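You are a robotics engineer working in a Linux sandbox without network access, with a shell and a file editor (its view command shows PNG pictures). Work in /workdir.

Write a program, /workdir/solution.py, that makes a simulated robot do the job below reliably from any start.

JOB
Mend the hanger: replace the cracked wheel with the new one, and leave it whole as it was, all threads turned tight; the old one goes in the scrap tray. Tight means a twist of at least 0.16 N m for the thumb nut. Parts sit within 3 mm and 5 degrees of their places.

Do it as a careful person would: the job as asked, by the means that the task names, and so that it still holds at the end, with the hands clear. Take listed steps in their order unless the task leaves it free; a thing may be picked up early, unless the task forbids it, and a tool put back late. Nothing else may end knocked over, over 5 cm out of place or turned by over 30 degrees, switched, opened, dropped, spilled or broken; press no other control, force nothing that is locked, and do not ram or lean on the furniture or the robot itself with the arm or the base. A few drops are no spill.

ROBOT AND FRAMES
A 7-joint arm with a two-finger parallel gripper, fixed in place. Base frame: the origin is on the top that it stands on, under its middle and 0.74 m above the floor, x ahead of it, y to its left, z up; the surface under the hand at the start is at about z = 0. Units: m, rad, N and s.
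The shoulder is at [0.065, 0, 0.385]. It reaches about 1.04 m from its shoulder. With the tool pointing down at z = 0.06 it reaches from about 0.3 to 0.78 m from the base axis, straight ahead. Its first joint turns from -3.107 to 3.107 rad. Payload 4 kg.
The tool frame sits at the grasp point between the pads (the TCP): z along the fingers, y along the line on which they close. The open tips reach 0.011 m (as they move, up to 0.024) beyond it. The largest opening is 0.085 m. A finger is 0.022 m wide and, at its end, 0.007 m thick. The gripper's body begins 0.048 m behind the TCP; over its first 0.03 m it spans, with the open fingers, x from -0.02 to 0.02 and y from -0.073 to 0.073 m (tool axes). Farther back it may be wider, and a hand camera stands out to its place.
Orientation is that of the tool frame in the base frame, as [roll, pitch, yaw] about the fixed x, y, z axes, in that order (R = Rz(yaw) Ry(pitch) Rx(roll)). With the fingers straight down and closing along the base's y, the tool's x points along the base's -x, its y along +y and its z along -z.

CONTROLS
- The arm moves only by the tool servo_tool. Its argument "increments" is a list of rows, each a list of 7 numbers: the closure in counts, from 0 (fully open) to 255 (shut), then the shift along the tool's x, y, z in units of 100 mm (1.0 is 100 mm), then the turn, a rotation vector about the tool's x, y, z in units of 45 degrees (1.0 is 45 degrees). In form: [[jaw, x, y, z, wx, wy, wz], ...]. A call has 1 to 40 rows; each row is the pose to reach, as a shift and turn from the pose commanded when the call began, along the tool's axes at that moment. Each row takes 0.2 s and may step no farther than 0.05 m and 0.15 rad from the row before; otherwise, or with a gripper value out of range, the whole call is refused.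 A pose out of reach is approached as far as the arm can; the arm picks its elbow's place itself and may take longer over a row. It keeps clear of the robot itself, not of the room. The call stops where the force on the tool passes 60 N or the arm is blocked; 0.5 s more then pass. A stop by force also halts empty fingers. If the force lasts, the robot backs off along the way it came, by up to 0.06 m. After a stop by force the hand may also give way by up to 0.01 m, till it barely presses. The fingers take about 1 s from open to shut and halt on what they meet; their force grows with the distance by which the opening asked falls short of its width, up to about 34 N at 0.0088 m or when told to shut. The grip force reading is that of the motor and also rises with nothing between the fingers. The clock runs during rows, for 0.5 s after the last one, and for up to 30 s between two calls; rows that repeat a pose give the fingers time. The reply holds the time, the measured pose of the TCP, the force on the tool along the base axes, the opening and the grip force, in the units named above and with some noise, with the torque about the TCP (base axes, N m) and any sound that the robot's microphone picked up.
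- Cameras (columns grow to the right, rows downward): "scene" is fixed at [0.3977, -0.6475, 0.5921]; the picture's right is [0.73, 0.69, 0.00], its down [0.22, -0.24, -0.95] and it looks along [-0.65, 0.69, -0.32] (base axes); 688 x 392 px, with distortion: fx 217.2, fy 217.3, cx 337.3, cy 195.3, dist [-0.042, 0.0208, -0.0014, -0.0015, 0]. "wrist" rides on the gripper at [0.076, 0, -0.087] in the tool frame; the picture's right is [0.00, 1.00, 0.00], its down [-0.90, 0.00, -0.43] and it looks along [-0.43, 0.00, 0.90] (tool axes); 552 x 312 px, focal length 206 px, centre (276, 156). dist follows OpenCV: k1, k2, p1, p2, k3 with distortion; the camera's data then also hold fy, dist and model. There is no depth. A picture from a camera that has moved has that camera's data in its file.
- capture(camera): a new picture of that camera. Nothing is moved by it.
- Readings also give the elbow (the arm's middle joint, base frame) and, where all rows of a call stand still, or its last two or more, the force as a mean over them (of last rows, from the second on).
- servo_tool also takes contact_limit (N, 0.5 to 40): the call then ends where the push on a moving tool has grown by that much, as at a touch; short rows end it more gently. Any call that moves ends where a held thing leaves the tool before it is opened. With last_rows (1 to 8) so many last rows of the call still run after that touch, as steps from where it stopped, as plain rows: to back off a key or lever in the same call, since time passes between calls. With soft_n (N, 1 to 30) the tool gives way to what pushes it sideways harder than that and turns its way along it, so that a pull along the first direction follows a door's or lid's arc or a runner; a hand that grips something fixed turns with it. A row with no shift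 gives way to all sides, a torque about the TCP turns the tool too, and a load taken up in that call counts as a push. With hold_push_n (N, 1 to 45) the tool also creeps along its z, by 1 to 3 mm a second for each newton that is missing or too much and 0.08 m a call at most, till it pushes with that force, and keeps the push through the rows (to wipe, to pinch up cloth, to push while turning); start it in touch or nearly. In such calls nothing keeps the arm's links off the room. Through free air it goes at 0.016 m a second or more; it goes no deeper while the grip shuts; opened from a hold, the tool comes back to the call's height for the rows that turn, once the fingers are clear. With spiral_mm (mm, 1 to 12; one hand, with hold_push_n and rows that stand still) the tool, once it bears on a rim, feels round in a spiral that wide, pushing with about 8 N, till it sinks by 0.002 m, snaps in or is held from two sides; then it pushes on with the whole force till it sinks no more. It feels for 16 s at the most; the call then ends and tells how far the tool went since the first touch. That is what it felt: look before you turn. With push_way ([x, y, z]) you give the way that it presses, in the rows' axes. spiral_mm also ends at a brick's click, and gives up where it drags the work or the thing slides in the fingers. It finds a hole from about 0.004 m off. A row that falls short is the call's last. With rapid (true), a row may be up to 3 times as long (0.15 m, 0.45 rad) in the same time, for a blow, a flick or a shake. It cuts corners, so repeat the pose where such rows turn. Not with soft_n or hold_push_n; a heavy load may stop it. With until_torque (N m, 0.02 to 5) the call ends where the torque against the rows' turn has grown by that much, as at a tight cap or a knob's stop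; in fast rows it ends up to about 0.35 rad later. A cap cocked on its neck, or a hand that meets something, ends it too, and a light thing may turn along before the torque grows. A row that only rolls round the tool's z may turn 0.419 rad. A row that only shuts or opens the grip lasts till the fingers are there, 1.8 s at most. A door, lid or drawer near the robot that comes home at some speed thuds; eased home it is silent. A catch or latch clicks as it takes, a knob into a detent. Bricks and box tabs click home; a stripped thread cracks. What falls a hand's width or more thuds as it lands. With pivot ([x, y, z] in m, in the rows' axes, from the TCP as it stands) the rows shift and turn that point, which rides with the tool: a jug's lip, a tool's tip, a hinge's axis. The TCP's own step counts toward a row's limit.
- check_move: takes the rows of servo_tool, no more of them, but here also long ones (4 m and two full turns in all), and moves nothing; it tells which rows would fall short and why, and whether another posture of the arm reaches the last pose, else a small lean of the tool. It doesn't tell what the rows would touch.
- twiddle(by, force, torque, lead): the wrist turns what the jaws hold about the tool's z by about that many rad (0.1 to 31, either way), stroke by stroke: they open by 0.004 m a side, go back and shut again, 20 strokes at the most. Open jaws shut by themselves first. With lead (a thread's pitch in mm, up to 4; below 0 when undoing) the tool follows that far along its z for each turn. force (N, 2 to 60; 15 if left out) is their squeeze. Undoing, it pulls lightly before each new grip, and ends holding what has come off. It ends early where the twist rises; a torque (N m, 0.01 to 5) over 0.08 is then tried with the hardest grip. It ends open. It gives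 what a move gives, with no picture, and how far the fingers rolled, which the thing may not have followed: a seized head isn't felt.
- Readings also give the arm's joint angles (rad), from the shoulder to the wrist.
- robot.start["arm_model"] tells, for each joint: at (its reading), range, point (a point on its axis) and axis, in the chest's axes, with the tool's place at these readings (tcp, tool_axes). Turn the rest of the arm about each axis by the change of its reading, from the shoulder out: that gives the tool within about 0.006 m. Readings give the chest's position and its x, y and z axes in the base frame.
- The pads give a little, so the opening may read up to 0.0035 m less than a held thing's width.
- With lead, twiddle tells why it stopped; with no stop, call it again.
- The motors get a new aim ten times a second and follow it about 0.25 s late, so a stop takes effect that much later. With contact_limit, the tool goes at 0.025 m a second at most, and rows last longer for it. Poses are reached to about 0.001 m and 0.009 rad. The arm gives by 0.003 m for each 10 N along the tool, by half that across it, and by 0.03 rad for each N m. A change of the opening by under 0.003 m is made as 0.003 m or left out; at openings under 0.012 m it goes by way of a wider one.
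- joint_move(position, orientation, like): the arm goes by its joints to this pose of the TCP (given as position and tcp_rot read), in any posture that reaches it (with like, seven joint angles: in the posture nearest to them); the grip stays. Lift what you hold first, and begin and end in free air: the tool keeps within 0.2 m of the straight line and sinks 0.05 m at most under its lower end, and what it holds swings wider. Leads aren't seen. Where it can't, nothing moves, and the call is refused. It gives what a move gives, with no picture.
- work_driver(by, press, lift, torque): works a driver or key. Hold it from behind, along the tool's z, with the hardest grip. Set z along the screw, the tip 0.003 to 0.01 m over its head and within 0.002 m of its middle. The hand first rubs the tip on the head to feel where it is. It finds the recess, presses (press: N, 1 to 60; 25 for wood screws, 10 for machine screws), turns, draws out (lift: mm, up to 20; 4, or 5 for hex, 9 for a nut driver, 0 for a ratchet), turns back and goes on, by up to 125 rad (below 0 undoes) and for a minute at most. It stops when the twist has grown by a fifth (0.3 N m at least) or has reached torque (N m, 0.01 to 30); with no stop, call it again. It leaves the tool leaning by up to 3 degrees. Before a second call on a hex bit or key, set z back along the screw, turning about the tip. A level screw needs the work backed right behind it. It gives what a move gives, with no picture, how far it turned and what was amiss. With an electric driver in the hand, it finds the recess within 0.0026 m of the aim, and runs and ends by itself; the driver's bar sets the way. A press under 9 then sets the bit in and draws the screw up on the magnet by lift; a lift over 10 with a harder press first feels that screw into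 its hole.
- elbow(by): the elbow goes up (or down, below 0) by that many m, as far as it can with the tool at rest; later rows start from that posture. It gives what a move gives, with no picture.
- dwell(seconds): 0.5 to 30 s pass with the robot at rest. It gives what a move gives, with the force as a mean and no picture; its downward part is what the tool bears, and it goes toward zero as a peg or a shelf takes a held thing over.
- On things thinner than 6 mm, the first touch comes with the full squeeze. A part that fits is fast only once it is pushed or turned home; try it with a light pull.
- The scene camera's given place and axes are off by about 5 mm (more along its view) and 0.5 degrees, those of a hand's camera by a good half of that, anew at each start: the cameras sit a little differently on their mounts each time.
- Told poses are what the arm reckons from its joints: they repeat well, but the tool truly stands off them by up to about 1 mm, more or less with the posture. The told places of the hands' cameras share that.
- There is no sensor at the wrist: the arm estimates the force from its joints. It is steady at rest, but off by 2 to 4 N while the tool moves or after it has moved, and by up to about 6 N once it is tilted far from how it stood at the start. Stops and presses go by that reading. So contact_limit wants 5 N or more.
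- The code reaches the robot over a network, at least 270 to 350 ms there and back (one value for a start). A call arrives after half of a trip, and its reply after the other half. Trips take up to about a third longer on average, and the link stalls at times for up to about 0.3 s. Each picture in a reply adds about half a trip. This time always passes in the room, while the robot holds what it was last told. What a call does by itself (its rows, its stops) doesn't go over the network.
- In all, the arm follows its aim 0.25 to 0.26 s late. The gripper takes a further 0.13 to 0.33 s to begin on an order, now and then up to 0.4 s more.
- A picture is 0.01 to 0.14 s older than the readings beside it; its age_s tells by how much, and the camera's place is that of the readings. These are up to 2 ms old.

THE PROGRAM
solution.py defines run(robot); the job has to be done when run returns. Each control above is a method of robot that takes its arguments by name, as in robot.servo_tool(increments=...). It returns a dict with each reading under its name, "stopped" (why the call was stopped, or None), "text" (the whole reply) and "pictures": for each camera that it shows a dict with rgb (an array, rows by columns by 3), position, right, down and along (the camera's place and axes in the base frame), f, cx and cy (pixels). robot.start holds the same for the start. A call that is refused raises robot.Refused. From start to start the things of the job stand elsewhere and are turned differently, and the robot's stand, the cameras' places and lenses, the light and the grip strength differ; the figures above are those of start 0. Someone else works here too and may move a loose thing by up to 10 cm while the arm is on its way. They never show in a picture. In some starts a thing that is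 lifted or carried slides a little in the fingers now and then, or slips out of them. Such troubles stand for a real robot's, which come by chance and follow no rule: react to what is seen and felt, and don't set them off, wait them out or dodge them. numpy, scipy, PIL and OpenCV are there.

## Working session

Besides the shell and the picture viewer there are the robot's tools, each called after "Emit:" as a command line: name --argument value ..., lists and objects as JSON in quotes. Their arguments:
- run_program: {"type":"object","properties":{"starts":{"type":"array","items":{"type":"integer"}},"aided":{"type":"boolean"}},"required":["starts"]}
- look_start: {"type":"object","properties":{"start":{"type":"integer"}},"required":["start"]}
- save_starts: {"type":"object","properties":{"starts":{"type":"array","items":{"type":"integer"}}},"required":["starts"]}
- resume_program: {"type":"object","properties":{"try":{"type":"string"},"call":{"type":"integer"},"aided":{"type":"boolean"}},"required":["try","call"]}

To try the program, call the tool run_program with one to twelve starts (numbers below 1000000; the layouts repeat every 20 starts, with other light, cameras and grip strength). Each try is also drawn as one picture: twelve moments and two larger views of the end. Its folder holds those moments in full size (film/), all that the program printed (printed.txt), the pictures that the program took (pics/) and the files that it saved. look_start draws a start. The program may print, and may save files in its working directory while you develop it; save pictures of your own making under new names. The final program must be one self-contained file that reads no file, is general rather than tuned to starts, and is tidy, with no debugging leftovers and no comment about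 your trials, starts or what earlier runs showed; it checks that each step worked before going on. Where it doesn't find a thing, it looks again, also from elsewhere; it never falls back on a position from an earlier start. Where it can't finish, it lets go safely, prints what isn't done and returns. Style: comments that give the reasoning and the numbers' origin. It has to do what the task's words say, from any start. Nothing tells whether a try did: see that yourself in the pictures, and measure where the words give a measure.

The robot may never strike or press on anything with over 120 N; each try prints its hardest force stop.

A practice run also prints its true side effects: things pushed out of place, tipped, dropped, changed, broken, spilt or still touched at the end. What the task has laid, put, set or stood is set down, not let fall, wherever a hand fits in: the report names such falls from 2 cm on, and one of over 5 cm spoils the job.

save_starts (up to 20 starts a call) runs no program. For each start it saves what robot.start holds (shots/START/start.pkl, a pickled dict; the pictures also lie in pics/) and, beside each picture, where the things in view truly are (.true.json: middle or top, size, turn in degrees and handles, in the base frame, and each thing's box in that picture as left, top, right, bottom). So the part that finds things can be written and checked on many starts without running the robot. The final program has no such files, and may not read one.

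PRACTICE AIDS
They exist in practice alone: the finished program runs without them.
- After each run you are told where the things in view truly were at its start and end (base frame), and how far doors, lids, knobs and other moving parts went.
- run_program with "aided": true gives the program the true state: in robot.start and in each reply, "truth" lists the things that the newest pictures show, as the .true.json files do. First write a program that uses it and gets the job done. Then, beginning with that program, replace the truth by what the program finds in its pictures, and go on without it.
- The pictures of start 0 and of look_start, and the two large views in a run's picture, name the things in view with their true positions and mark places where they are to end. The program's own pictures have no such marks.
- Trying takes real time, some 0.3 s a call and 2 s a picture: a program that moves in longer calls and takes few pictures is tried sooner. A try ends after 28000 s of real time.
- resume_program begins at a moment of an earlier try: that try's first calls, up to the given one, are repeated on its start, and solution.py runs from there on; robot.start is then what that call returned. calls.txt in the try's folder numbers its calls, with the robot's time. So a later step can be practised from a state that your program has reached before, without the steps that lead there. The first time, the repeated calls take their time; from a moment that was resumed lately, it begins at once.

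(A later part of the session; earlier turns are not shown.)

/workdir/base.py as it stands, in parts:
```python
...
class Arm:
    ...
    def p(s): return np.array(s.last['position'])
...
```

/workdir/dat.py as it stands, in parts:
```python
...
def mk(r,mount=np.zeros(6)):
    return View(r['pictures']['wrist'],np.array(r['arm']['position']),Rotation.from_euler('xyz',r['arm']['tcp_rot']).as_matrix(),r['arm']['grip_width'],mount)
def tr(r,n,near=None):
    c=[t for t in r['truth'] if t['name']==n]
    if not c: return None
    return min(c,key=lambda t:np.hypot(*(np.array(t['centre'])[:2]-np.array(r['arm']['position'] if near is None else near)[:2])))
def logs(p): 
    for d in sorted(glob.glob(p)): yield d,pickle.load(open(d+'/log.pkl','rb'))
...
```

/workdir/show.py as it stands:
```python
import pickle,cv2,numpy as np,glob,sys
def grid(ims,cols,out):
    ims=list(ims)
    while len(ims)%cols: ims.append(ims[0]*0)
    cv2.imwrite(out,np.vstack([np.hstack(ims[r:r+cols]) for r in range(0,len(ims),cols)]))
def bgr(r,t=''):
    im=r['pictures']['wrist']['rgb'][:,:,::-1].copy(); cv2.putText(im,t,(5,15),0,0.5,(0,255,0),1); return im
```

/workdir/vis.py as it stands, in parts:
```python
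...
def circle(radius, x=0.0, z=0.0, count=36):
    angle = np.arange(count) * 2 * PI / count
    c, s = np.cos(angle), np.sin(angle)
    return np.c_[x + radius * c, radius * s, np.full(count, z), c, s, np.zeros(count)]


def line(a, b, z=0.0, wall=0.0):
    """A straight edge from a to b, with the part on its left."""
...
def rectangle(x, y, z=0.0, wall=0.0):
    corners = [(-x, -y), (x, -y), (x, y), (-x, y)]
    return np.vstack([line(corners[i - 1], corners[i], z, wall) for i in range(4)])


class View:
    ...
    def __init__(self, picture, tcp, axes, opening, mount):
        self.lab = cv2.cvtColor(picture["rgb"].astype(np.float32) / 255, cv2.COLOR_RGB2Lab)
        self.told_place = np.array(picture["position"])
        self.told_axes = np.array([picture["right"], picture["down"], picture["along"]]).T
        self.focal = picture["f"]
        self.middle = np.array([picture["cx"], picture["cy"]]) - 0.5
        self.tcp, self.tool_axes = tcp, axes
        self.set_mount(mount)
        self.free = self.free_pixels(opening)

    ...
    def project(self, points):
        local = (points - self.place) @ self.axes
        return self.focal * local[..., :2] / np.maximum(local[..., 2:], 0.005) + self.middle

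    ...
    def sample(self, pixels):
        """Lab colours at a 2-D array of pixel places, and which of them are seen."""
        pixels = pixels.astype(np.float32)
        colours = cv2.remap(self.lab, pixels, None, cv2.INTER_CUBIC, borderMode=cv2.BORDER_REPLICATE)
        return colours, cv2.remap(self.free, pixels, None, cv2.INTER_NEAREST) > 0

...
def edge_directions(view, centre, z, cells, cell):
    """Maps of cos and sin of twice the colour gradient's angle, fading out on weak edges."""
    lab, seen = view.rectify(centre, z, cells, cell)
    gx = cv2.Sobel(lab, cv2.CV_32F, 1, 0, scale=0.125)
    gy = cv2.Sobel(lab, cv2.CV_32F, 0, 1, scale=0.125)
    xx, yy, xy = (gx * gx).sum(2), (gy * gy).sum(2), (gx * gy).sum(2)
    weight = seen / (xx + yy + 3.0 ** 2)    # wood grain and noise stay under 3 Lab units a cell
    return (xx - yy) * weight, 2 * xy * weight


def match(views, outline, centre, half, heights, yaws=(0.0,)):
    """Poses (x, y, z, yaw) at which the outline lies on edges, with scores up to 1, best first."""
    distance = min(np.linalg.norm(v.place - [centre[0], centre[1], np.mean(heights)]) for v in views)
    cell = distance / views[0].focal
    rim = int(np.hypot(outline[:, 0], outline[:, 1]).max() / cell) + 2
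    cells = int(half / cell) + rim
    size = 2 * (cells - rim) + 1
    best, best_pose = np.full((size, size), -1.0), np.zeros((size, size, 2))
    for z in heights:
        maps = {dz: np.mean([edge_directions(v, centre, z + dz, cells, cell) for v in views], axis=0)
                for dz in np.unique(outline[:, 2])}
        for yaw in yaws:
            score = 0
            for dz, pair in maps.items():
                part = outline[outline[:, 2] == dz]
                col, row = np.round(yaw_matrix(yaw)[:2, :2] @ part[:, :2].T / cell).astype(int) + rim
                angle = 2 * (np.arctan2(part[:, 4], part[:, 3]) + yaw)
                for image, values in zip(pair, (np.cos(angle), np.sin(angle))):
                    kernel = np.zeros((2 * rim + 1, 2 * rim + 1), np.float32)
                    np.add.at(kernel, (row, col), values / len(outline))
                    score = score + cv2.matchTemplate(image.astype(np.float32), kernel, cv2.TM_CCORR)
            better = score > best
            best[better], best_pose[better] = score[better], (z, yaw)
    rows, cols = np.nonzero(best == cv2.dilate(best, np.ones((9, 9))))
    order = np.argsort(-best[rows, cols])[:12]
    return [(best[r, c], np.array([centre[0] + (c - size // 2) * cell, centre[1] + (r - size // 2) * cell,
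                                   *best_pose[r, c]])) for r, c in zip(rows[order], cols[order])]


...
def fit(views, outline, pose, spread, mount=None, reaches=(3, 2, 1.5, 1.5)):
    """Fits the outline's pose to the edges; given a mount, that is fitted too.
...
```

```bash
cd /workdir; for r in 007 008; do echo == $r; sed -n '/^def run/,$p' runs/${r}_start1/solution.py | cut -c1-200; tail -32 runs/${r}_start1/printed.txt | cut -c1-220; done
```

```text
== 007
def run(robot):
    a=Arm(robot); a.jaw=135
    H=np.array([0.5,0.24,0])
    a.go(a.cp,hold=0)
    a.go(H+[0.055,0,0.0935],down(1.5))
    for i in range(4):
        a.go(a.cp,jaw=255,hold=0)
        r=a.roll(3.6,-3.6/2/PI*0.00125,until_torque=0.45,rate=0.2); a.truth('thumb nut')
        if r['stopped']: break
        a.go(a.cp,jaw=135,hold=0)
        a.roll(-3.6)
    a.roll(0.0001); a.truth('thumb nut')
    for i in range(20):
        a.roll(0.03); a.truth('thumb nut')
    for i in range(5):
        a.roll(0.2); a.truth('thumb nut')
    a.shot()
    pickle.dump(a.log,open('log.pkl','wb'))
254 servo3 p [554.5 239.7  90.9] r [-3.138, -0.002, 1.204] F [0.2 0.2 0. ] Tz 0.15 w 40.0 gf 0 q7 -0.005
     T thumb nut [0.555, 0.24, 0.075] -79.0 0 [0.067, 0.083]
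255 servo3 p [554.4 239.7  90.8] r [-3.138, -0.002, 1.173] F [-0.7  0.6  0.5] Tz 0.22 w 40.0 gf 0 q7 -0.035
     T thumb nut [0.555, 0.24, 0.075] -79.0 0 [0.067, 0.083]
256 servo3 p [554.4 239.8  90.8] r [-3.139, -0.002, 1.147] F [-0.7  0.6  0.2] Tz 0.24 w 40.0 gf 0 q7 -0.059
     T thumb nut [0.555, 0.24, 0.075] -79.0 0 [0.067, 0.083]
258 servo3 p [554.4 240.   90.9] r [-3.138, -0.002, 1.114] F [-0.9  1.  -0.1] Tz 0.18 w 40.0 gf 0 q7 -0.096
     T thumb nut [0.555, 0.24, 0.075] -79.0 0 [0.067, 0.083]
259 servo3 p [554.4 240.1  90.8] r [-3.138, -0.002, 1.082] F [-1.3  1.1  0.6] Tz 0.1 w 40.0 gf 0 q7 -0.126
     T thumb nut [0.555, 0.24, 0.075] -79.0 0 [0.067, 0.083]
261 servo3 p [554.3 240.1  90.8] r [-3.138, -0.002, 1.056] F [-0.1 -0.4 -0.2] Tz -0.04 w 40.0 gf 0 q7 -0.15
     T thumb nut [0.555, 0.24, 0.075] -79.0 0 [0.067, 0.083]
262 servo3 p [554.4 239.2  90.6] r [-3.138, -0.002, 1.023] F [ 0.5 -0.1 -0.2] Tz 0.01 w 40.0 gf 0 q7 -0.18
     T thumb nut [0.555, 0.24, 0.075] -79.0 0 [0.067, 0.083]
264 servo3 p [554.3 239.3  91.4] r [-3.136, -0.002, 0.991] F [-0.7  0.5 -0.4] Tz -0.02 w 40.0 gf 0 q7 -0.208
     T thumb nut [0.555, 0.24, 0.075] -79.0 0 [0.067, 0.083]
265 servo3 p [554.6 240.1  91. ] r [-3.136, -0.002, 0.965] F [-0.6  0.4  0.7] Tz -0.07 w 40.0 gf 0 q7 -0.232
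     T thumb nut [0.555, 0.24, 0.075] -79.0 0 [0.067, 0.083]
267 servo3 p [554.6 240.   90.8] r [-3.137, -0.002, 0.936] F [-0.3  0.3 -0.1] Tz 0.04 w 40.0 gf 0 q7 -0.26
     T thumb nut [0.555, 0.24, 0.075] -79.0 0 [0.067, 0.083]
268 servo3 p [554.6 240.2  91.7] r [-3.136, -0.002, 0.906] F [-0.7  0.8  0.8] Tz 0.01 w 40.0 gf 0 q7 -0.286
     T thumb nut [0.555, 0.24, 0.075] -79.0 0 [0.067, 0.083]
269 servo3 p [554.6 239.7  91.4] r [-3.136, 0.0, 0.703] F [-0.8 -0.   0.6] Tz 0.06 w 40.0 gf 0 q7 -0.482
     T thumb nut [0.555, 0.24, 0.075] -79.0 0 [0.067, 0.083]
271 servo3 p [554.7 240.2  91.3] r [-3.136, 0.0, 0.505] F [-0.3  0.1  0.6] Tz 0.1 w 40.0 gf 0 q7 -0.665
     T thumb nut [0.555, 0.24, 0.075] -79.0 0 [0.067, 0.083]
272 servo3 p [554.9 239.6  90.8] r [-3.136, 0.0, 0.304] F [-0.4  1.2 -0.5] Tz -0.01 w 40.0 gf 0 q7 -0.855
     T thumb nut [0.555, 0.24, 0.075] -79.0 0 [0.067, 0.083]
274 servo3 p [554.9 239.7  91.2] r [-3.136, 0.0, 0.103] F [-0.8  0.2  0.6] Tz 0.11 w 40.0 gf 0 q7 -1.037
     T thumb nut [0.555, 0.24, 0.075] -79.0 0 [0.067, 0.083]
275 servo3 p [554.9 239.5  90.7] r [-3.139, 0.0, -0.096] F [-0.3  1.1  0.5] Tz 0.12 w 40.0 gf 0 q7 -1.225
     T thumb nut [0.555, 0.24, 0.075] -79.0 0 [0.067, 0.083]
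== 008
def run(robot):
    a=Arm(robot); a.jaw=135
    H=np.array([0.5,0.24,0])
    a.go(H+[0.055,0,0.091],down(2.0))
    a.call('elbow',by=0.2)
    for i in range(3):
        a.go(a.cp,jaw=255,hold=0)
        r=a.roll(3.6,-3.6/2/PI*0.00125,until_torque=0.4,rate=0.1); a.truth('thumb nut')
        if r['stopped']: break
        a.go(a.cp,jaw=135,hold=0)
        a.roll(-3.6)
    a.roll(0.0001); a.truth('thumb nut')
    for i in range(12):
        a.roll(0.025); a.truth('thumb nut')
    for i in range(5):
        a.roll(0.15); a.truth('thumb nut')
    a.shot()
    pickle.dump(a.log,open('log.pkl','wb'))
310 servo3 p [554.7 239.7  89.3] r [3.14, 0.007, 0.337] F [-0.   0.2  0.1] Tz 0.93 w 27.5 gf 44 q7 -0.086
     T thumb nut [0.555, 0.24, 0.074] 0.0 0 [0.066, 0.082]
311 servo3 p [554.7 239.7  89.2] r [3.14, 0.007, 0.305] F [-1.5  0.1  0.2] Tz 0.85 w 28.2 gf 44 q7 -0.106
     T thumb nut [0.555, 0.24, 0.074] 0.0 0 [0.066, 0.082]
313 servo3 p [554.7 239.7  89.2] r [-3.141, 0.007, 0.281] F [ 0.  -0.4 -0.2] Tz 0.69 w 28.2 gf 44 q7 -0.126
     T thumb nut [0.555, 0.24, 0.074] 0.0 0 [0.066, 0.082]
314 servo3 p [554.7 239.7  89.1] r [3.141, 0.005, 0.251] F [-0.6  1.   0.4] Tz 0.71 w 28.5 gf 44 q7 -0.148
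     T thumb nut [0.555, 0.24, 0.074] 0.0 0 [0.066, 0.082]
316 servo3 p [554.7 239.7  89.1] r [-3.14, 0.005, 0.234] F [-1.   0.3  0.9] Tz 0.66 w 28.5 gf 44 q7 -0.161
     T thumb nut [0.555, 0.24, 0.074] 0.0 0 [0.066, 0.082]
317 servo3 p [554.7 239.7  89.1] r [-3.14, 0.003, 0.206] F [-0.7  0.7  1. ] Tz 0.62 w 28.8 gf 44 q7 -0.18
     T thumb nut [0.555, 0.24, 0.074] 0.0 0 [0.066, 0.082]
319 servo3 p [554.7 239.6  89. ] r [-3.138, 0.004, 0.176] F [-0.9  0.   0.1] Tz 0.58 w 28.8 gf 44 q7 -0.202
     T thumb nut [0.555, 0.24, 0.074] 0.0 0 [0.066, 0.082]
320 servo3 p [554.7 239.7  89. ] r [-3.141, 0.001, 0.148] F [-1.   0.4  0.7] Tz 0.57 w 28.8 gf 43 q7 -0.227
     T thumb nut [0.555, 0.24, 0.074] 0.0 0 [0.066, 0.082]
322 servo3 p [554.7 239.7  89. ] r [-3.142, 0.002, 0.127] F [-1.6  1.   0.8] Tz 0.52 w 29.1 gf 43 q7 -0.244
     T thumb nut [0.555, 0.24, 0.074] 0.0 0 [0.066, 0.082]
323 servo3 p [554.7 239.7  88.9] r [-3.141, 0.002, 0.098] F [-1.4  0.5  1.1] Tz 0.46 w 29.1 gf 44 q7 -0.267
     T thumb nut [0.555, 0.24, 0.074] 0.0 0 [0.066, 0.082]
324 servo3 p [554.7 239.7  88.9] r [-3.14, 0.002, 0.073] F [-0.3 -0.5  1. ] Tz 0.48 w 29.1 gf 44 q7 -0.284
     T thumb nut [0.555, 0.24, 0.074] 0.0 0 [0.066, 0.082]
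327 servo3 p [554.8 239.6  88.9] r [-3.138, 0.001, -0.086] F [ 0.4  0.8 -0.3] Tz 0.12 w 29.1 gf 43 q7 -0.405
     T thumb nut [0.555, 0.24, 0.074] 0.0 0 [0.066, 0.082]
328 servo3 p [554.7 239.7  89.1] r [3.14, 0.005, -0.241] F [-1.3  1.3  0.1] Tz -0.05 w 28.5 gf 43 q7 -0.529
     T thumb nut [0.555, 0.24, 0.074] 0.0 0 [0.066, 0.082]
330 servo3 p [554.6 239.7  89.3] r [-3.141, 0.005, -0.38] F [-0.3 -0.1  1. ] Tz 0.33 w 27.2 gf 43 q7 -0.635
     T thumb nut [0.555, 0.24, 0.074] 0.0 0 [0.066, 0.082]
331 servo3 p [554.5 239.8  89.2] r [3.138, 0.0, -0.519] F [-1.2  0.   0. ] Tz 0.61 w 28.5 gf 44 q7 -0.749
     T thumb nut [0.555, 0.24, 0.074] 0.0 0 [0.066, 0.082]
332 servo3 p [554.4 239.9  89.2] r [3.14, 0.0, -0.679] F [ 0.  -0.6  0.3] Tz 0.53 w 29.1 gf 44 q7 -0.873
     T thumb nut [0.555, 0.24, 0.074] 0.0 0 [0.066, 0.082]
```

```bash
cd /workdir; grep -v '^     T' runs/008_start1/printed.txt | head -14 | cut -c1-420; grep -v '^     T' runs/010_start1/printed.txt | tail -3 | cut -c1-300; python - <<'E'
import pickle
s=pickle.load(open('/workdir/shots/1/start.pkl','rb')); print(s.keys()); print([ (j['at'],j['range']) for j in s['arm_model']['joints']] if 'joints' in s['arm_model'] else s['arm_model'])
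E
cat > t6.py <<'E'
from dat import *
np.set_printoptions(suppress=True,linewidth=200)
def HG():
    o=[line((.0211,0.064),(.0211,.152),.0164,.0033),line((-.0211,.152),(-.0211,.064),.0164,.0033),line((.018,.1552),(-.018,.1552),.0164,.0033),
       line((.08,.0276),(.024,.0594),.0164,.0033),line((-.024,.0594),(-.08,.0276),.0164,.0033),
       line((-.08,-.03),(.08,-.03),.0164,.0033),line((.09,-.022),(.09,.012),.0164,.0033),line((-.09,.012),(-.09,-.022),.0164,.0033),rectangle(.0797,.0177,.0646,.005)]
    for x in(-.055,.055): o+=[circle(.0149,x,.081),circle(.0051,x,.081,12)]
    return np.vstack(o)
O=HG(); S=[.01,.01,.001,.05,.003,.003,.003,.006,.006,.006]
W=np.vstack([circle(.0272,count=48),circle(.0105,count=16),circle(.005,count=8)])
def chroma(v,pose,r):
    c,ok=v.sample(v.project(circle(r)[:,:3]+pose[:3])[None]); c=np.median(c[ok],0); w=np.median(v.lab[v.free>0],0)
    return np.round([c[0],c[1]/(c[0]+16)*100,c[2]/(c[0]+16)*100,w[0],w[1]/(w[0]+16)*100,w[2]/(w[0]+16)*100])
if __name__=='__main__':
  for d,L in logs('runs/012_start*'):
    V=[mk(r) for r in L if r['tag']=='cal']; H=np.array(tr(L[1],'hanger cover plate')['centre'])*[1,1,0]
    x,q=fit(V,O,[*H,0],S,np.zeros(6),reaches=(10,8,6,4,3,2,1.5,1.5)); m=x[4:]
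    v=mk(L[0],m); c=match([v],W,[.6,.15],.3,[.018]); T=[t for t in L[0]['truth'] if t['name']=='wheel' and t['centre'][2]<.02][0]['centre']
    print(d[-3:],'over',np.round([k[0] for k in c[:3]],2),np.round((c[0][1][:2]-T[:2])*1000),chroma(v,c[0][1],.019))
    E=[]
    for r in L:
        if r['tag']!='wheel': continue
        v=mk(r,m); T=np.array([t for t in r['truth'] if t['name']=='wheel' and t['centre'][2]<.02][0]['centre'])
        c=match([v],W,T,.1,[.018]); p,q=fit([v],W,c[0][1],[.003,.003,0,0]); E.append([c[0][0],c[1][0],q,*((p[:2]-T[:2])*1000)])
    print('   ',np.mean(E,0).round(2),np.std(E,0).round(2),chroma(v,p,.019))
E
python t6.py
```

```text
280 servo16 p [554.9 240.   91.1] r [3.141, -0.002, 1.997] F [-0.5  1.4  0. ] Tz 0.17 w 40.0 gf 0 q7 0.747
284 elbow0 by=0.2 p [554.8 240.   91.5] r [3.141, 0.0, 1.997] F [0.  0.3 1.4] Tz 0.24 w 40.0 gf 0 q7 1.517 out of reach, approached as far as the arm can: row 1
285 servo1 p [554.7 240.2  90.8] r [-3.14, 0.0, 1.997] F [-0.2  0.3  1.3] Tz 0.25 w 27.2 gf 44 q7 1.517
294 servo38 until_torque=0.4 p [554.9 239.5  90. ] r [3.14, -0.002, -1.607] F [ 0.4 -2.8  0.3] Tz 0.2 w 27.2 gf 44 q7 -1.417
295 servo1 p [554.8 240.7  91. ] r [3.14, -0.002, -1.604] F [-0.6 -0.4 -1.1] Tz 0.1 w 40.0 gf 0 q7 -1.419
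299 servo11 p [554.6 240.4  90.4] r [-3.142, 0.002, 1.996] F [-0.6  0.4 -0.3] Tz 0.17 w 40.0 gf 0 q7 1.211
301 servo1 p [554.5 240.3  90.6] r [-3.142, 0.002, 1.996] F [-0.7  0.  -0. ] Tz 0.19 w 29.1 gf 44 q7 1.211
306 servo38 until_torque=0.4 p [554.5 239.6  89.3] r [3.141, 0.005, 0.358] F [-0.6  0.  -0.6] Tz 0.15 w 27.5 gf 44 q7 -0.066 stopped in row 18: the torque grew by the amount asked; the commanded pose is now the measured one
307 servo3 p [554.5 239.6  89.3] r [3.141, 0.007, 0.358] F [-0.9  0.6 -0.6] Tz 0.12 w 27.5 gf 43 q7 -0.066
308 servo3 p [554.5 239.7  89.3] r [3.14, 0.007, 0.356] F [-0.4  0.3 -0.8] Tz 0.59 w 27.5 gf 44 q7 -0.07
310 servo3 p [554.7 239.7  89.3] r [3.14, 0.007, 0.337] F [-0.   0.2  0.1] Tz 0.93 w 27.5 gf 44 q7 -0.086
311 servo3 p [554.7 239.7  89.2] r [3.14, 0.007, 0.305] F [-1.5  0.1  0.2] Tz 0.85 w 28.2 gf 44 q7 -0.106
313 servo3 p [554.7 239.7  89.2] r [-3.141, 0.007, 0.281] F [ 0.  -0.4 -0.2] Tz 0.69 w 28.2 gf 44 q7 -0.126
314 servo3 p [554.7 239.7  89.1] r [3.141, 0.005, 0.251] F [-0.6  1.   0.4] Tz 0.71 w 28.5 gf 44 q7 -0.148
678 servo4 hold_push_n=8 spiral_mm=3 p [554.7 240.3  99.4] r [-3.14, 0.009, 1.895] F [-0.6 -0.8  8.3] Tz 0.18 w 27.2 gf 44 q7 1.04 the tool went since the first touch: [-0.0029, 0.0015, -0.0037] stopped in row 4: it sank and bears again, or is held from two sides; the commanded pose is now the measu
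687 servo14 hold_push_n=5 p [554.4 239.8  98. ] r [-3.136, -0.007, -2.707] F [-1.4 -1.3  4.6] Tz 0.23 w 27.2 gf 44 q7 -2.623
688 servo3 p [554.4 239.8  98. ] r [-3.136, -0.007, -2.705] F [ 1.4 -0.9 -2.7] Tz 0.19 w 27.2 gf 44 q7 -2.623
dict_keys(['stopped', 'text', 'time_s', 'position', 'tcp_rot', 'wrist_force', 'wrist_torque', 'grip_width', 'gripper_force', 'joint angles', 'elbow', 'chest position', 'chest axes', 'pictures', 'arm_model'])
{'at': [0.59568, 0.52971, -0.18448, 1.4591, 0.10088, 1.16256, 2.3459], 'range': [[-3.05433, 3.05433], [-2.19911, 2.19911], [-3.05433, 3.05433], [0.03491, 2.53073], [-3.05433, 3.05433], [-2.04204, 2.04204], [-3.05433, 3.05433]], 'point': [[0.06, 0.0, -0.1283], [0.063, -0.0044, 0.0], [0.1546, 0.0499, 0.1816], [0.2382, 0.1142, 0.3637], [0.3677, 0.2554, 0.2815], [0.4356, 0.325, 0.2394], [0.4354, 0.3251, 0.0719]], 'axis': [[0.0, 0.0, 1.0], [-0.5611, 0.8277, 0.0], [-0.4182, -0.2835, -0.863], [-0.6826, 0.7249, 0.0927], [-0.6421, -0.6555, 0.3974], [-0.7143, 0.6998, 0.0002], [0.0006, 0.0003, 1.0]], 'slides': [False, False, False, False, False, False, False], 'tcp': [0.4353, 0.325, -0.0701], 'tool_axes': [[-1.0, 0.0001, 0.0006], [0.0001, 1.0, -0.0003], [-0.0006, -0.0003, -1.0]]}
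118 over [0.74 0.51 0.44] [ 2. -2.] [94.  1.  2. 69.  5. 25.]
    [0.81 0.16 0.65 0.45 0.36] [0.02 0.02 0.03 0.23 0.34] [100.   0.  -0.  83.   6.  25.]
209 over [0.79 0.44 0.44] [-1. -3.] [85.  0. -3. 59.  8. 26.]
    [ 0.89  0.15  0.69 -0.08 -0.33] [0.01 0.   0.04 0.26 0.32] [92.  0.  0. 69.  8. 25.]
211 over [0.86 0.49 0.4 ] [-1.  1.] [100.  -0.   0.  69.   9.  29.]
    [ 0.89  0.16  0.74 -0.18 -0.07] [0.02 0.01 0.02 0.33 0.22] [99. -0.  3. 72.  9. 29.]
212 over [0.85 0.48 0.32] [-1. -0.] [93.  1. -2. 65.  8. 27.]
    [ 0.84  0.16  0.67 -0.35 -0.13] [0.03 0.01 0.01 0.3  0.27] [93.  1. -1. 73.  8. 25.]
213 over [0.86 0.45 0.43] [-1. -4.] [100.   0.   0.  70.   7.  31.]
    [ 0.86  0.16  0.73 -0.25 -1.59] [0.01 0.01 0.04 0.38 0.18] [97. -1.  6. 73.  8. 31.]
214 over [0.86 0.51 0.47] [-0. -1.] [98.  1.  1. 70. 12. 29.]
    [ 0.86  0.16  0.74 -0.12 -0.01] [0.04 0.   0.05 0.36 0.19] [97.  3.  3. 78. 11. 27.]
215 over [0.85 0.5  0.46] [ 1. -1.] [89. -0. -5. 64.  6. 26.]
    [0.86 0.17 0.76 0.1  0.02] [0.02 0.02 0.04 0.25 0.5 ] [95. -1. -1. 72.  6. 26.]
216 over [0.86 0.53 0.43] [ 2. -0.] [100.  -0.   0.  71.  11.  28.]
    [ 0.89  0.17  0.83 -0.45 -0.21] [0.02 0.02 0.04 0.31 0.28] [100.  -0.   2.  75.  11.  28.]
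217 over [0.88 0.57 0.42] [-0.  0.] [94.  0.  0. 64.  7. 25.]
    [ 0.91  0.16  0.78 -1.2   0.33] [0.02 0.01 0.04 0.18 0.25] [95. -0.  0. 71.  7. 24.]
222 over [0.81 0.43 0.42] [-2.  1.] [100.  -0.  -0.  75.   5.  22.]
    [ 0.89  0.19  0.77 -0.01  0.26] [0.03 0.02 0.03 0.42 0.15] [96.  0. -1. 71.  6. 23.]
223 over [0.78 0.46 0.41] [ 1. -1.] [100.  -0.   0.  74.   8.  27.]
    [0.84 0.16 0.74 0.95 0.14] [0.02 0.02 0.03 0.27 0.27] [100.  -0.   0.  78.   7.  26.]
230 over [0.88 0.53 0.44] [-0.  0.] [100.  -1.   4.  65.   9.  33.]
    [ 0.88  0.15  0.69 -0.25  0.53] [0.01 0.01 0.03 0.22 0.34] [92. -1.  8. 71.  9. 33.]
```

```bash
cd /workdir; cat > t7.py <<'E'
from t6 import *
import time
TR=rectangle(.065,.08,wall=0.0)
for d,L in logs('runs/01[12]_start*'):
    s=d[-3:]
    for r in L:
        if r['tag'] not in('over','tray') or (r['tag']=='over' and '011' in d): continue
        t=tr(r,'scrap tray'); v=mk(r); T=np.array(t['centre'])
        c=match([v],TR,[.6,.15] if r['tag']=='over' else T,.3 if r['tag']=='over' else .12,[.035],np.radians(np.arange(0,180,4)))
        s+=f" | {r['tag']} {np.round([k[0] for k in c[:2]],2)} {np.round((c[0][1][:2]-T[:2])*1000)} {chroma(v,c[0][1],.045)[:3]}"
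    print(s)
K={'thumb nut':(np.vstack([circle(.0145),circle(.005,count=12)]),.01),'steel spacer':(np.vstack([circle(.011),circle(.0053,count=16)]),.008),'wheel':(W,.019),'cracked wheel':(W,.019),
'hanger cover plate':(np.vstack([rectangle(.08,.018,wall=.005),circle(.0055,.055,count=12),circle(.0055,-.055,count=12)]),.012),'scrap tray':(TR,.045)}
for run,items in (('009',{'thumb nut':[0,1,2,3,4,5,6],'hanger cover plate':[8,9,10,11,12,13],'steel spacer':[14,15,16,17,18,19],'cracked wheel':[20,21,22]}),('010',{'cracked wheel':[0,1,3],'scrap tray':[1,2,3],'wheel':[4,5,6,7,8],'steel spacer':[9,10,11,12,13],'hanger cover plate':[17,18],'thumb nut':[19,20,21,22,23]})):
    L=pickle.load(open(f'runs/{run}_start1/log.pkl','rb'))
    for n,I in items.items():
        for i in I:
            r=L[i]; t=tr(r,n); v=mk(r); z=t['foot_top_z'][1]; T=np.array(t['centre'])
            c=match([v],K[n][0],T,.05,[z],np.radians(np.arange(0,180,4)) if n=='scrap tray' else [0]); p,q=fit([v],K[n][0],c[0][1],[.003,.003,0,0])
            print(run,i,n,z,np.round([k[0] for k in c[:2]],2),round(q,2),np.round((p[:2]-T[:2])*1000,1),chroma(v,p,K[n][1]))
E
python t7.py
```

```text
100 | tray [0.55 0.38] [-2.  0.] [33. 57. 40.]
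101 | tray [0.8  0.53] [0. 3.] [60. 49. 25.]
102 | tray [0.61 0.48] [ 0. -1.] [42. 50. 27.]
103 | tray [0.79 0.54] [3. 3.] [56. 50. 32.]
104 | tray [0.46 0.46] [ 3. -3.] [50. 53. 32.]
105 | tray [0.78 0.5 ] [-3.  2.] [47. 52. 30.]
106 | tray [0.48 0.48] [-7. -2.] [55. 49. 34.]
107 | tray [0.72 0.51] [-3. -1.] [49. 51. 31.]
108 | tray [0.85 0.55] [ 2. -2.] [40. 52. 32.]
110 | tray [0.7  0.46] [2. 2.] [41. 49. 31.]
118 | tray [0.79 0.52] [-2.  4.] [44. 54. 34.]
119 | tray [0.87 0.59] [1. 0.] [49. 45. 24.]Traceback (most recent call last):
  File "/workdir/t7.py", line 8, in <module>
    t=tr(r,'scrap tray'); v=mk(r); T=np.array(t['centre'])
                                              ~^^^^^^^^^^
TypeError: 'NoneType' object is not subscriptable
```

```bash
cd /workdir; sed -i "s/logs('runs\/01\[12\]_start\*')/logs('runs\/012_start*')/; s/t=tr(r,'scrap tray'); v=mk(r); T=np.array(t\['centre'\])/t=[x for k in L for x in k['truth'] if x['name']=='scrap tray'][0]; v=mk(r); T=np.array(t['centre'])/; s/r=L\[i\]; t=tr(r,n); v=mk(r); /r=L[i]; t=tr(r,n); v=mk(r)\n            if t is None: continue\n            /" t7.py; python t7.py
```

```text
118 | over [0.85 0.47] [-6. -2.] [56. 50. 30.] | tray [0.81 0.54] [-1.  6.] [49. 53. 33.]
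209 | over [0.83 0.39] [-0. -2.] [45. 50. 29.] | tray [0.81 0.49] [-1. -1.] [41. 58. 34.]
211 | over [0.77 0.46] [-6. -2.] [58. 53. 33.] | tray [0.76 0.51] [-2.  1.] [49. 54. 35.]
212 | over [0.84 0.64] [-2. -0.] [53. 54. 33.] | tray [0.87 0.63] [-2.  1.] [46. 59. 37.]
213 | over [0.82 0.47] [ 0. -5.] [58. 49. 33.] | tray [0.71 0.49] [-1. -3.] [54. 47. 32.]
214 | over [0.83 0.66] [-3.  6.] [58. 56. 34.] | tray [0.65 0.51] [3. 0.] [53. 57. 34.]
215 | over [0.88 0.69] [ 2. -1.] [51. 52. 34.] | tray [0.84 0.58] [-1. -1.] [53. 49. 29.]
216 | over [0.87 0.47] [-3.  3.] [59. 51. 30.] | tray [0.77 0.58] [1. 0.] [43. 56. 34.]
217 | over [0.87 0.63] [-7. -3.] [54. 49. 26.] | tray [0.8  0.56] [-2.  1.] [45. 52. 30.]
222 | over [0.61 0.49] [-2.  7.] [62. 50. 27.] | tray [0.64 0.5 ] [ 1. -1.] [51. 52. 28.]
223 | over [0.87 0.66] [2. 1.] [62. 50. 32.] | tray [0.89 0.62] [1. 1.] [62. 47. 28.]
230 | over [0.87 0.44] [ 0. -3.] [57. 53. 38.] | tray [0.84 0.51] [-2.  0.] [40. 53. 37.]
009 0 thumb nut 0.125 [0.46 0.41] 0.31 [36.7  0.3] [26.  1. 14. 71.  7. 30.]
009 1 thumb nut 0.113 [0.44 0.4 ] 0.56 [1.1 1.3] [29.  7. 57. 74.  7. 30.]
009 2 thumb nut 0.017 [0.42 0.2 ] 0.56 [0.7 1.5] [28.  7. 57. 69.  8. 31.]
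009 3 thumb nut 0.016 [0.68 0.2 ] 0.96 [-0.5  1.7] [42.  7. 58. 76.  8. 31.]
009 4 thumb nut 0.016 [0.87 0.21] 0.98 [-1.4  1.7] [69.  4. 57. 77.  7. 31.]
009 5 thumb nut 0.016 [0.47 0.21] 0.52 [0.4 1. ] [30.  7. 57. 70.  8. 31.]
009 6 thumb nut 0.016 [0.65 0.2 ] 0.92 [-0.1  1.2] [42.  7. 58. 72.  8. 31.]
009 8 hanger cover plate 0.065 [0.52 0.34] 0.38 [0.2 1.7] [25.  1.  8. 80.  8. 31.]
009 9 hanger cover plate 0.065 [0.5  0.49] 0.34 [3.6 1.8] [14.  1.  9. 71.  8. 31.]
009 10 hanger cover plate 0.1 [0.42 0.3 ] 0.2 [2.6 2.2] [12.  1.  9. 75.  8. 31.]
009 11 hanger cover plate 0.025 [0.42 0.4 ] 0.25 [-1.8  1.7] [14.  1.  9. 78.  8. 30.]
009 12 hanger cover plate 0.025 [0.62 0.43] 0.49 [1.7 1.6] [24.  0.  8. 72.  8. 30.]
009 13 hanger cover plate 0.025 [0.71 0.5 ] 0.8 [-1.8  1.2] [28.  1.  8. 70.  8. 30.]
009 14 steel spacer 0.06 [0.43 0.38] 0.73 [-0.4  1.1] [49.  0.  6. 77.  7. 30.]
009 15 steel spacer 0.06 [0.4  0.29] 0.56 [-0.1  1.2] [30.  1.  6. 72.  8. 31.]
009 16 steel spacer 0.095 [0.45 0.42] 0.63 [-0.1  1.1] [31.  0.  4. 78.  7. 30.]
009 17 steel spacer 0.012 [0.47 0.16] 0.58 [-0.   1.6] [33.  0.  4. 72.  8. 31.]
009 18 steel spacer 0.012 [0.86 0.13] 0.98 [-0.9  1.4] [52. -0.  4. 74.  8. 30.]
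009 19 steel spacer 0.012 [0.92 0.15] 1.0 [-1.6  1.7] [71. -0.  3. 72.  8. 30.]
009 20 cracked wheel 0.048 [0.77 0.25] 0.85 [-0.4  1. ] [60.  4. 57. 77.  7. 30.]
009 21 cracked wheel 0.048 [0.57 0.19] 0.61 [1.2 0.9] [39.  5. 58. 72.  8. 31.]
009 22 cracked wheel 0.105 [0.5  0.19] 0.42 [2.4 1.2] [43.  6. 58. 80.  7. 30.]
010 0 cracked wheel 0.048 [0.72 0.15] 0.5 [-0.2  1. ] [77.  3. 53. 81.  7. 30.]
010 1 cracked wheel 0.102 [0.74 0.23] 0.53 [-0.4  1.7] [76.  3. 51. 81.  6. 29.]
010 3 cracked wheel 0.022 [0.96 0.19] 1.0 [-0.8  1. ] [81.  1. 50. 81.  6. 29.]
010 1 scrap tray 0.035 [0.41 0.37] 0.28 [-4.4 -1.2] [56. 39. 38. 81.  6. 29.]
010 2 scrap tray 0.035 [0.39 0.38] 0.38 [-18.1  14. ] [59. 47. 35. 85.  6. 29.]
010 3 scrap tray 0.035 [0.42 0.38] 0.3 [-4.5 -1.2] [47. 46. 32. 81.  6. 29.]
010 4 wheel 0.018 [0.92 0.17] 0.93 [-0.5  1.7] [95. -0.  8. 82.  7. 30.]
010 5 wheel 0.018 [0.82 0.17] 0.94 [0.4 1.6] [69. -0.  9. 76.  7. 30.]
010 6 wheel 0.018 [0.6 0.2] 0.5 [0.4 1.1] [52.  0. 10. 81.  7. 30.]
010 7 wheel 0.115 [0.43 0.18] 0.38 [2.4 1.6] [55.  0. 10. 74.  7. 30.]
010 8 wheel 0.048 [0.75 0.22] 0.81 [-0.3  1.8] [76. -0.  9. 74.  8. 30.]
010 9 steel spacer 0.012 [0.92 0.17] 0.98 [-1.5  1.7] [72. -0.  3. 71.  8. 30.]
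010 10 steel spacer 0.012 [0.83 0.33] 0.94 [-0.7  1.9] [53. -0.  3. 74.  8. 30.]
010 11 steel spacer 0.012 [0.43 0.14] 0.52 [-0.   1.5] [32.  0.  4. 71.  8. 31.]
010 12 steel spacer 0.106 [0.42 0.26] 0.52 [0.2 1.2] [28.  0.  4. 72.  7. 30.]
010 13 steel spacer 0.06 [0.39 0.34] 0.52 [-8.2  1.6] [62.  0.  8. 77.  7. 30.]
010 17 hanger cover plate 0.11 [0.41 0.37] 0.29 [2.9 2.4] [14.  1.  9. 79.  8. 31.]
010 18 hanger cover plate 0.065 [0.54 0.4 ] 0.43 [0.3 1.7] [20.  1.  8. 70.  8. 31.]
010 19 thumb nut 0.016 [0.87 0.19] 1.0 [-1.  1.] [67.  4. 58. 77.  8. 31.]
010 20 thumb nut 0.016 [0.63 0.19] 0.96 [-0.6  1.2] [40.  7. 57. 71.  8. 31.]
010 21 thumb nut 0.016 [0.48 0.22] 0.62 [0.3 1.1] [32.  7. 58. 74.  8. 31.]
010 22 thumb nut 0.111 [0.45 0.4 ] 0.56 [0.6 1.2] [31.  7. 57. 78.  7. 30.]
010 23 thumb nut 0.091 [0.53 0.23] 0.5 [-1.9  0.8] [23. 10. 61. 70.  9. 33.]
```

```bash
cd /workdir; python - <<'E'
s=open('vis.py').read()
s=s.replace('''        self.lab = cv2.cvtColor(picture["rgb"].astype(np.float32) / 255, cv2.COLOR_RGB2Lab)
''','''        # Log lightness, and redness and yellowness in percent of it: shade changes only the first.
        lab = cv2.cvtColor(picture["rgb"].astype(np.float32) / 255, cv2.COLOR_RGB2Lab)
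        light = lab[..., :1] + 16
        self.lab = np.dstack([70 * np.log(light), 100 * lab[..., 1:] / light])
''')
s=s.replace("return (xx - yy) * weight, 2 * xy * weight","return (xx - yy) * weight, 2 * xy * weight, seen")
s=s.replace('''            score = 0
            for dz, pair in maps.items():''','''            sums = np.zeros((3, size, size))
            for dz, images in maps.items():''')
s=s.replace('''                for image, values in zip(pair, (np.cos(angle), np.sin(angle))):''','''                for total, image, values in zip(sums, images, (np.cos(angle), np.sin(angle), 1)):''')
s=s.replace('''                    score = score + cv2.matchTemplate(image.astype(np.float32), kernel, cv2.TM_CCORR)
''','''                    total += cv2.matchTemplate(image.astype(np.float32), kernel, cv2.TM_CCORR)
            score = (sums[0] + sums[1]) / np.maximum(sums[2], 0.6)    # up to 40 % may be hidden
''')
open('vis.py','w').write(s)
s=open('t6.py').read()
s=s.replace("return np.round([c[0],c[1]/(c[0]+16)*100,c[2]/(c[0]+16)*100,w[0],w[1]/(w[0]+16)*100,w[2]/(w[0]+16)*100])","return np.round([np.exp(c[0]/70)-16,c[1],c[2]])")
open('t6.py','w').write(s)
E
python t7.py | cut -c1-120; python t5.py | sed -n '5p;$p'; python t6.py
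```

```text
118 | over [0.87 0.52] [-6. -2.] [56. 49. 30.] | tray [0.85 0.62] [-1.  4.] [48. 55. 35.]
209 | over [0.87 0.43] [-0. -2.] [45. 50. 29.] | tray [0.87 0.57] [-1. -1.] [41. 58. 34.]
211 | over [0.86 0.49] [-8. -2.] [58. 54. 33.] | tray [0.8  0.58] [-2.  1.] [49. 58. 35.]
212 | over [0.86 0.65] [-2. -0.] [53. 54. 32.] | tray [0.91 0.69] [1. 1.] [46. 59. 36.]
213 | over [0.83 0.49] [ 0. -5.] [58. 50. 34.] | tray [0.76 0.55] [-1. -3.] [54. 48. 32.]
214 | over [0.85 0.48] [-3.  6.] [58. 57. 35.] | tray [0.72 0.57] [3. 0.] [53. 58. 35.]
215 | over [0.9  0.72] [ 2. -1.] [51. 54. 33.] | tray [0.87 0.64] [-2. -1.] [53. 49. 29.]
216 | over [0.89 0.48] [-3.  3.] [59. 51. 30.] | tray [0.8  0.62] [1. 0.] [43. 57. 35.]
217 | over [0.89 0.66] [-7. -3.] [54. 49. 26.] | tray [0.84 0.61] [-2.  1.] [45. 54. 31.]
222 | over [0.84 0.57] [-8.  7.] [61. 50. 26.] | tray [0.69 0.56] [ 1. -1.] [51. 54. 30.]
223 | over [0.88 0.66] [2. 1.] [62. 53. 32.] | tray [0.91 0.66] [1. 3.] [61. 49. 28.]
230 | over [0.9  0.61] [ 0. -3.] [57. 54. 38.] | tray [0.9  0.59] [-2.  0.] [40. 54. 37.]
009 0 thumb nut 0.125 [0.74 0.49] 0.6 [0.6 0.7] [27.  7. 57.]
009 1 thumb nut 0.113 [0.78 0.42] 0.6 [1.  1.3] [29.  7. 57.]
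009 2 thumb nut 0.017 [0.79 0.34] 0.56 [0.7 1.5] [28.  7. 57.]
009 3 thumb nut 0.016 [0.81 0.22] 1.0 [-0.5  1.7] [42.  7. 58.]
009 4 thumb nut 0.016 [0.87 0.23] 1.0 [-1.4  1.7] [69.  4. 57.]
009 5 thumb nut 0.016 [0.78 0.34] 0.56 [0.4 1. ] [30.  7. 58.]
009 6 thumb nut 0.016 [0.79 0.24] 0.92 [-0.1  1.1] [42.  7. 58.]
009 8 hanger cover plate 0.065 [0.54 0.41] 0.44 [0.3 1.8] [25.  1.  8.]
009 9 hanger cover plate 0.065 [0.57 0.56] 0.41 [-2.1  1.8] [13.  1.  9.]
009 10 hanger cover plate 0.1 [0.66 0.46] 0.22 [1.7 2.3] [12.  1.  9.]
009 11 hanger cover plate 0.025 [0.71 0.61] 0.18 [-1.1  1.7] [15.  1.  9.]
009 12 hanger cover plate 0.025 [0.72 0.5 ] 0.46 [1.9 1.7] [24.  0.  8.]
009 13 hanger cover plate 0.025 [0.79 0.52] 0.72 [-1.8  1.2] [28.  1.  8.]
009 14 steel spacer 0.06 [0.47 0.42] 0.67 [-0.4  1.3] [49.  0.  6.]
009 15 steel spacer 0.06 [0.48 0.36] 0.58 [-0.1  1.1] [30.  1.  6.]
009 16 steel spacer 0.095 [0.75 0.45] 0.62 [-0.1  1.2] [31.  0.  4.]
009 17 steel spacer 0.012 [0.78 0.3 ] 0.58 [-0.1  1.7] [34.  0.  4.]
009 18 steel spacer 0.012 [0.93 0.17] 1.0 [-0.9  1.4] [52. -0.  4.]
009 19 steel spacer 0.012 [0.93 0.15] 1.0 [-1.5  1.7] [71. -0.  3.]
009 20 cracked wheel 0.048 [0.77 0.27] 0.83 [-0.6  1.1] [60.  4. 58.]
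009 21 cracked wheel 0.048 [0.65 0.22] 0.67 [1.3 0.9] [39.  5. 58.]
009 22 cracked wheel 0.105 [0.68 0.23] 0.43 [2.6 1.3] [43.  6. 58.]
010 0 cracked wheel 0.048 [0.88 0.22] 0.64 [-0.1  1.1] [77.  3. 52.]
010 1 cracked wheel 0.102 [0.94 0.29] 0.57 [-0.3  1.8] [76.  3. 51.]
010 3 cracked wheel 0.022 [0.96 0.25] 1.0 [-0.8  0.9] [81.  1. 51.]
010 1 scrap tray 0.035 [0.72 0.68] 0.28 [-4.7 -1.4] [57. 47. 39.]
010 2 scrap tray 0.035 [0.68 0.65] 0.39 [-18.3  13.9] [58. 49. 35.]
010 3 scrap tray 0.035 [0.68 0.67] 0.39 [-19.5   5.7] [45. 52. 37.]
010 4 wheel 0.018 [0.9  0.15] 0.89 [-0.6  1.7] [95. -0.  8.]
010 5 wheel 0.018 [0.84 0.17] 0.85 [0.4 1.6] [69. -0.  9.]
010 6 wheel 0.018 [0.81 0.28] 0.53 [0.5 1. ] [52.  0. 10.]
010 7 wheel 0.115 [0.6  0.23] 0.35 [2.4 1.5] [55.  0. 10.]
010 8 wheel 0.048 [0.74 0.24] 0.81 [-0.5  1.9] [76. -0.  9.]
010 9 steel spacer 0.012 [0.93 0.18] 1.0 [-1.4  1.7] [72. -0.  3.]
010 10 steel spacer 0.012 [0.91 0.18] 1.0 [-0.7  1.9] [53. -0.  4.]
010 11 steel spacer 0.012 [0.81 0.29] 0.54 [-0.1  1.6] [32.  1.  4.]
010 12 steel spacer 0.106 [0.73 0.36] 0.54 [0.2 1.2] [28.  0.  4.]
010 13 steel spacer 0.06 [0.39 0.34] 0.54 [-8.3  1.5] [62.  0.  8.]
010 17 hanger cover plate 0.11 [0.59 0.58] 0.26 [0.3 2.4] [13.  1.  9.]
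010 18 hanger cover plate 0.065 [0.57 0.44] 0.45 [-0.   1.8] [20.  1.  8.]
010 19 thumb nut 0.016 [0.87 0.2 ] 0.96 [-1.  1.] [67.  4. 58.]
010 20 thumb nut 0.016 [0.79 0.2 ] 0.96 [-0.6  1.2] [40.  7. 57.]
010 21 thumb nut 0.016 [0.79 0.34] 0.65 [0.2 1.1] [32.  7. 57.]
010 22 thumb nut 0.111 [0.76 0.39] 0.56 [0.5 1.2] [31.  7. 57.]
010 23 thumb nut 0.091 [0.83 0.37] 0.4 [-2.   0.7] [23. 10. 59.]
{'sx': 20.97, 'sy': 155.05, 't0': 59.21, 't1': 27.46, 'fy': -29.95, 'zb': 16.66, 'wb': 3.38, 'rn': 15.0, 'rh': 4.98, 'zn': 80.9, 'px': 79.59, 'py': 17.6, 'zp': 64.68, 'wx': 89.91, 'zs': 16.3, 'ws': 3.21} 0.7484234234234234
[-0.03 -0.   -0.01  0.06  0.34 -0.44 -0.38 -1.21  0.52 -0.31] [0.51 0.44 0.29 2.2  1.52 1.8  2.69 3.28 3.01 2.57]
118 over [0.68 0.5  0.45] [2. 1.] [94.  1.  2.]
    [0.76 0.15 0.52 0.12 0.37] [0.02 0.03 0.02 0.2  0.5 ] [100.   0.  -0.]
209 over [0.74 0.46 0.46] [-1. -3.] [85.  0. -3.]
    [ 0.83  0.15  0.56 -0.43 -0.38] [0.01 0.01 0.03 0.23 0.31] [92.  0.  0.]
211 over [0.83 0.51 0.4 ] [-1.  1.] [100.  -0.  -0.]
    [ 0.86  0.16  0.69 -0.36 -0.02] [0.01 0.02 0.02 0.32 0.2 ] [98. -0.  3.]
212 over [0.82 0.5  0.32] [-1. -0.] [93.  1. -2.]
    [ 0.8   0.18  0.63 -0.47 -0.11] [0.03 0.06 0.01 0.29 0.28] [93.  1. -1.]
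213 over [0.8  0.45 0.42] [-1. -5.] [100.   0.   0.]
    [ 0.82  0.15  0.6  -0.6  -1.63] [0.01 0.01 0.03 0.39 0.28] [97. -1.  6.]
214 over [0.82 0.5  0.46] [-0. -1.] [98.  1.  1.]
    [ 0.83  0.15  0.67 -0.26  0.09] [0.03 0.   0.04 0.37 0.16] [97.  3.  3.]
215 over [0.84 0.52 0.48] [ 1. -1.] [89. -0. -5.]
    [0.85 0.17 0.74 0.05 0.03] [0.02 0.03 0.03 0.24 0.48] [95. -1. -1.]
216 over [0.83 0.52 0.45] [ 2. -0.] [100.  -0.   0.]
    [ 0.87  0.17  0.79 -0.5  -0.23] [0.02 0.05 0.04 0.3  0.29] [100.  -0.   2.]
217 over [0.86 0.58 0.43] [-0.  0.] [94.  0.  0.]
    [ 0.87  0.15  0.71 -1.34  0.27] [0.02 0.   0.03 0.18 0.31] [95.  0.  0.]
222 over [0.77 0.42 0.41] [-2.  1.] [100.  -0.  -0.]
    [ 0.86  0.2   0.73 -0.09  0.25] [0.04 0.04 0.03 0.44 0.15] [96.  0. -1.]
223 over [0.73 0.45 0.44] [ 1. -1.] [100.  -0.   0.]
    [0.81 0.16 0.71 0.93 0.17] [0.02 0.03 0.04 0.27 0.28] [100.  -0.   0.]
230 over [0.82 0.53 0.44] [2. 0.] [100.  -1.   4.]
    [ 0.84  0.16  0.54 -0.57  0.54] [0.01 0.03 0.03 0.21 0.51] [92. -1.  8.]
```

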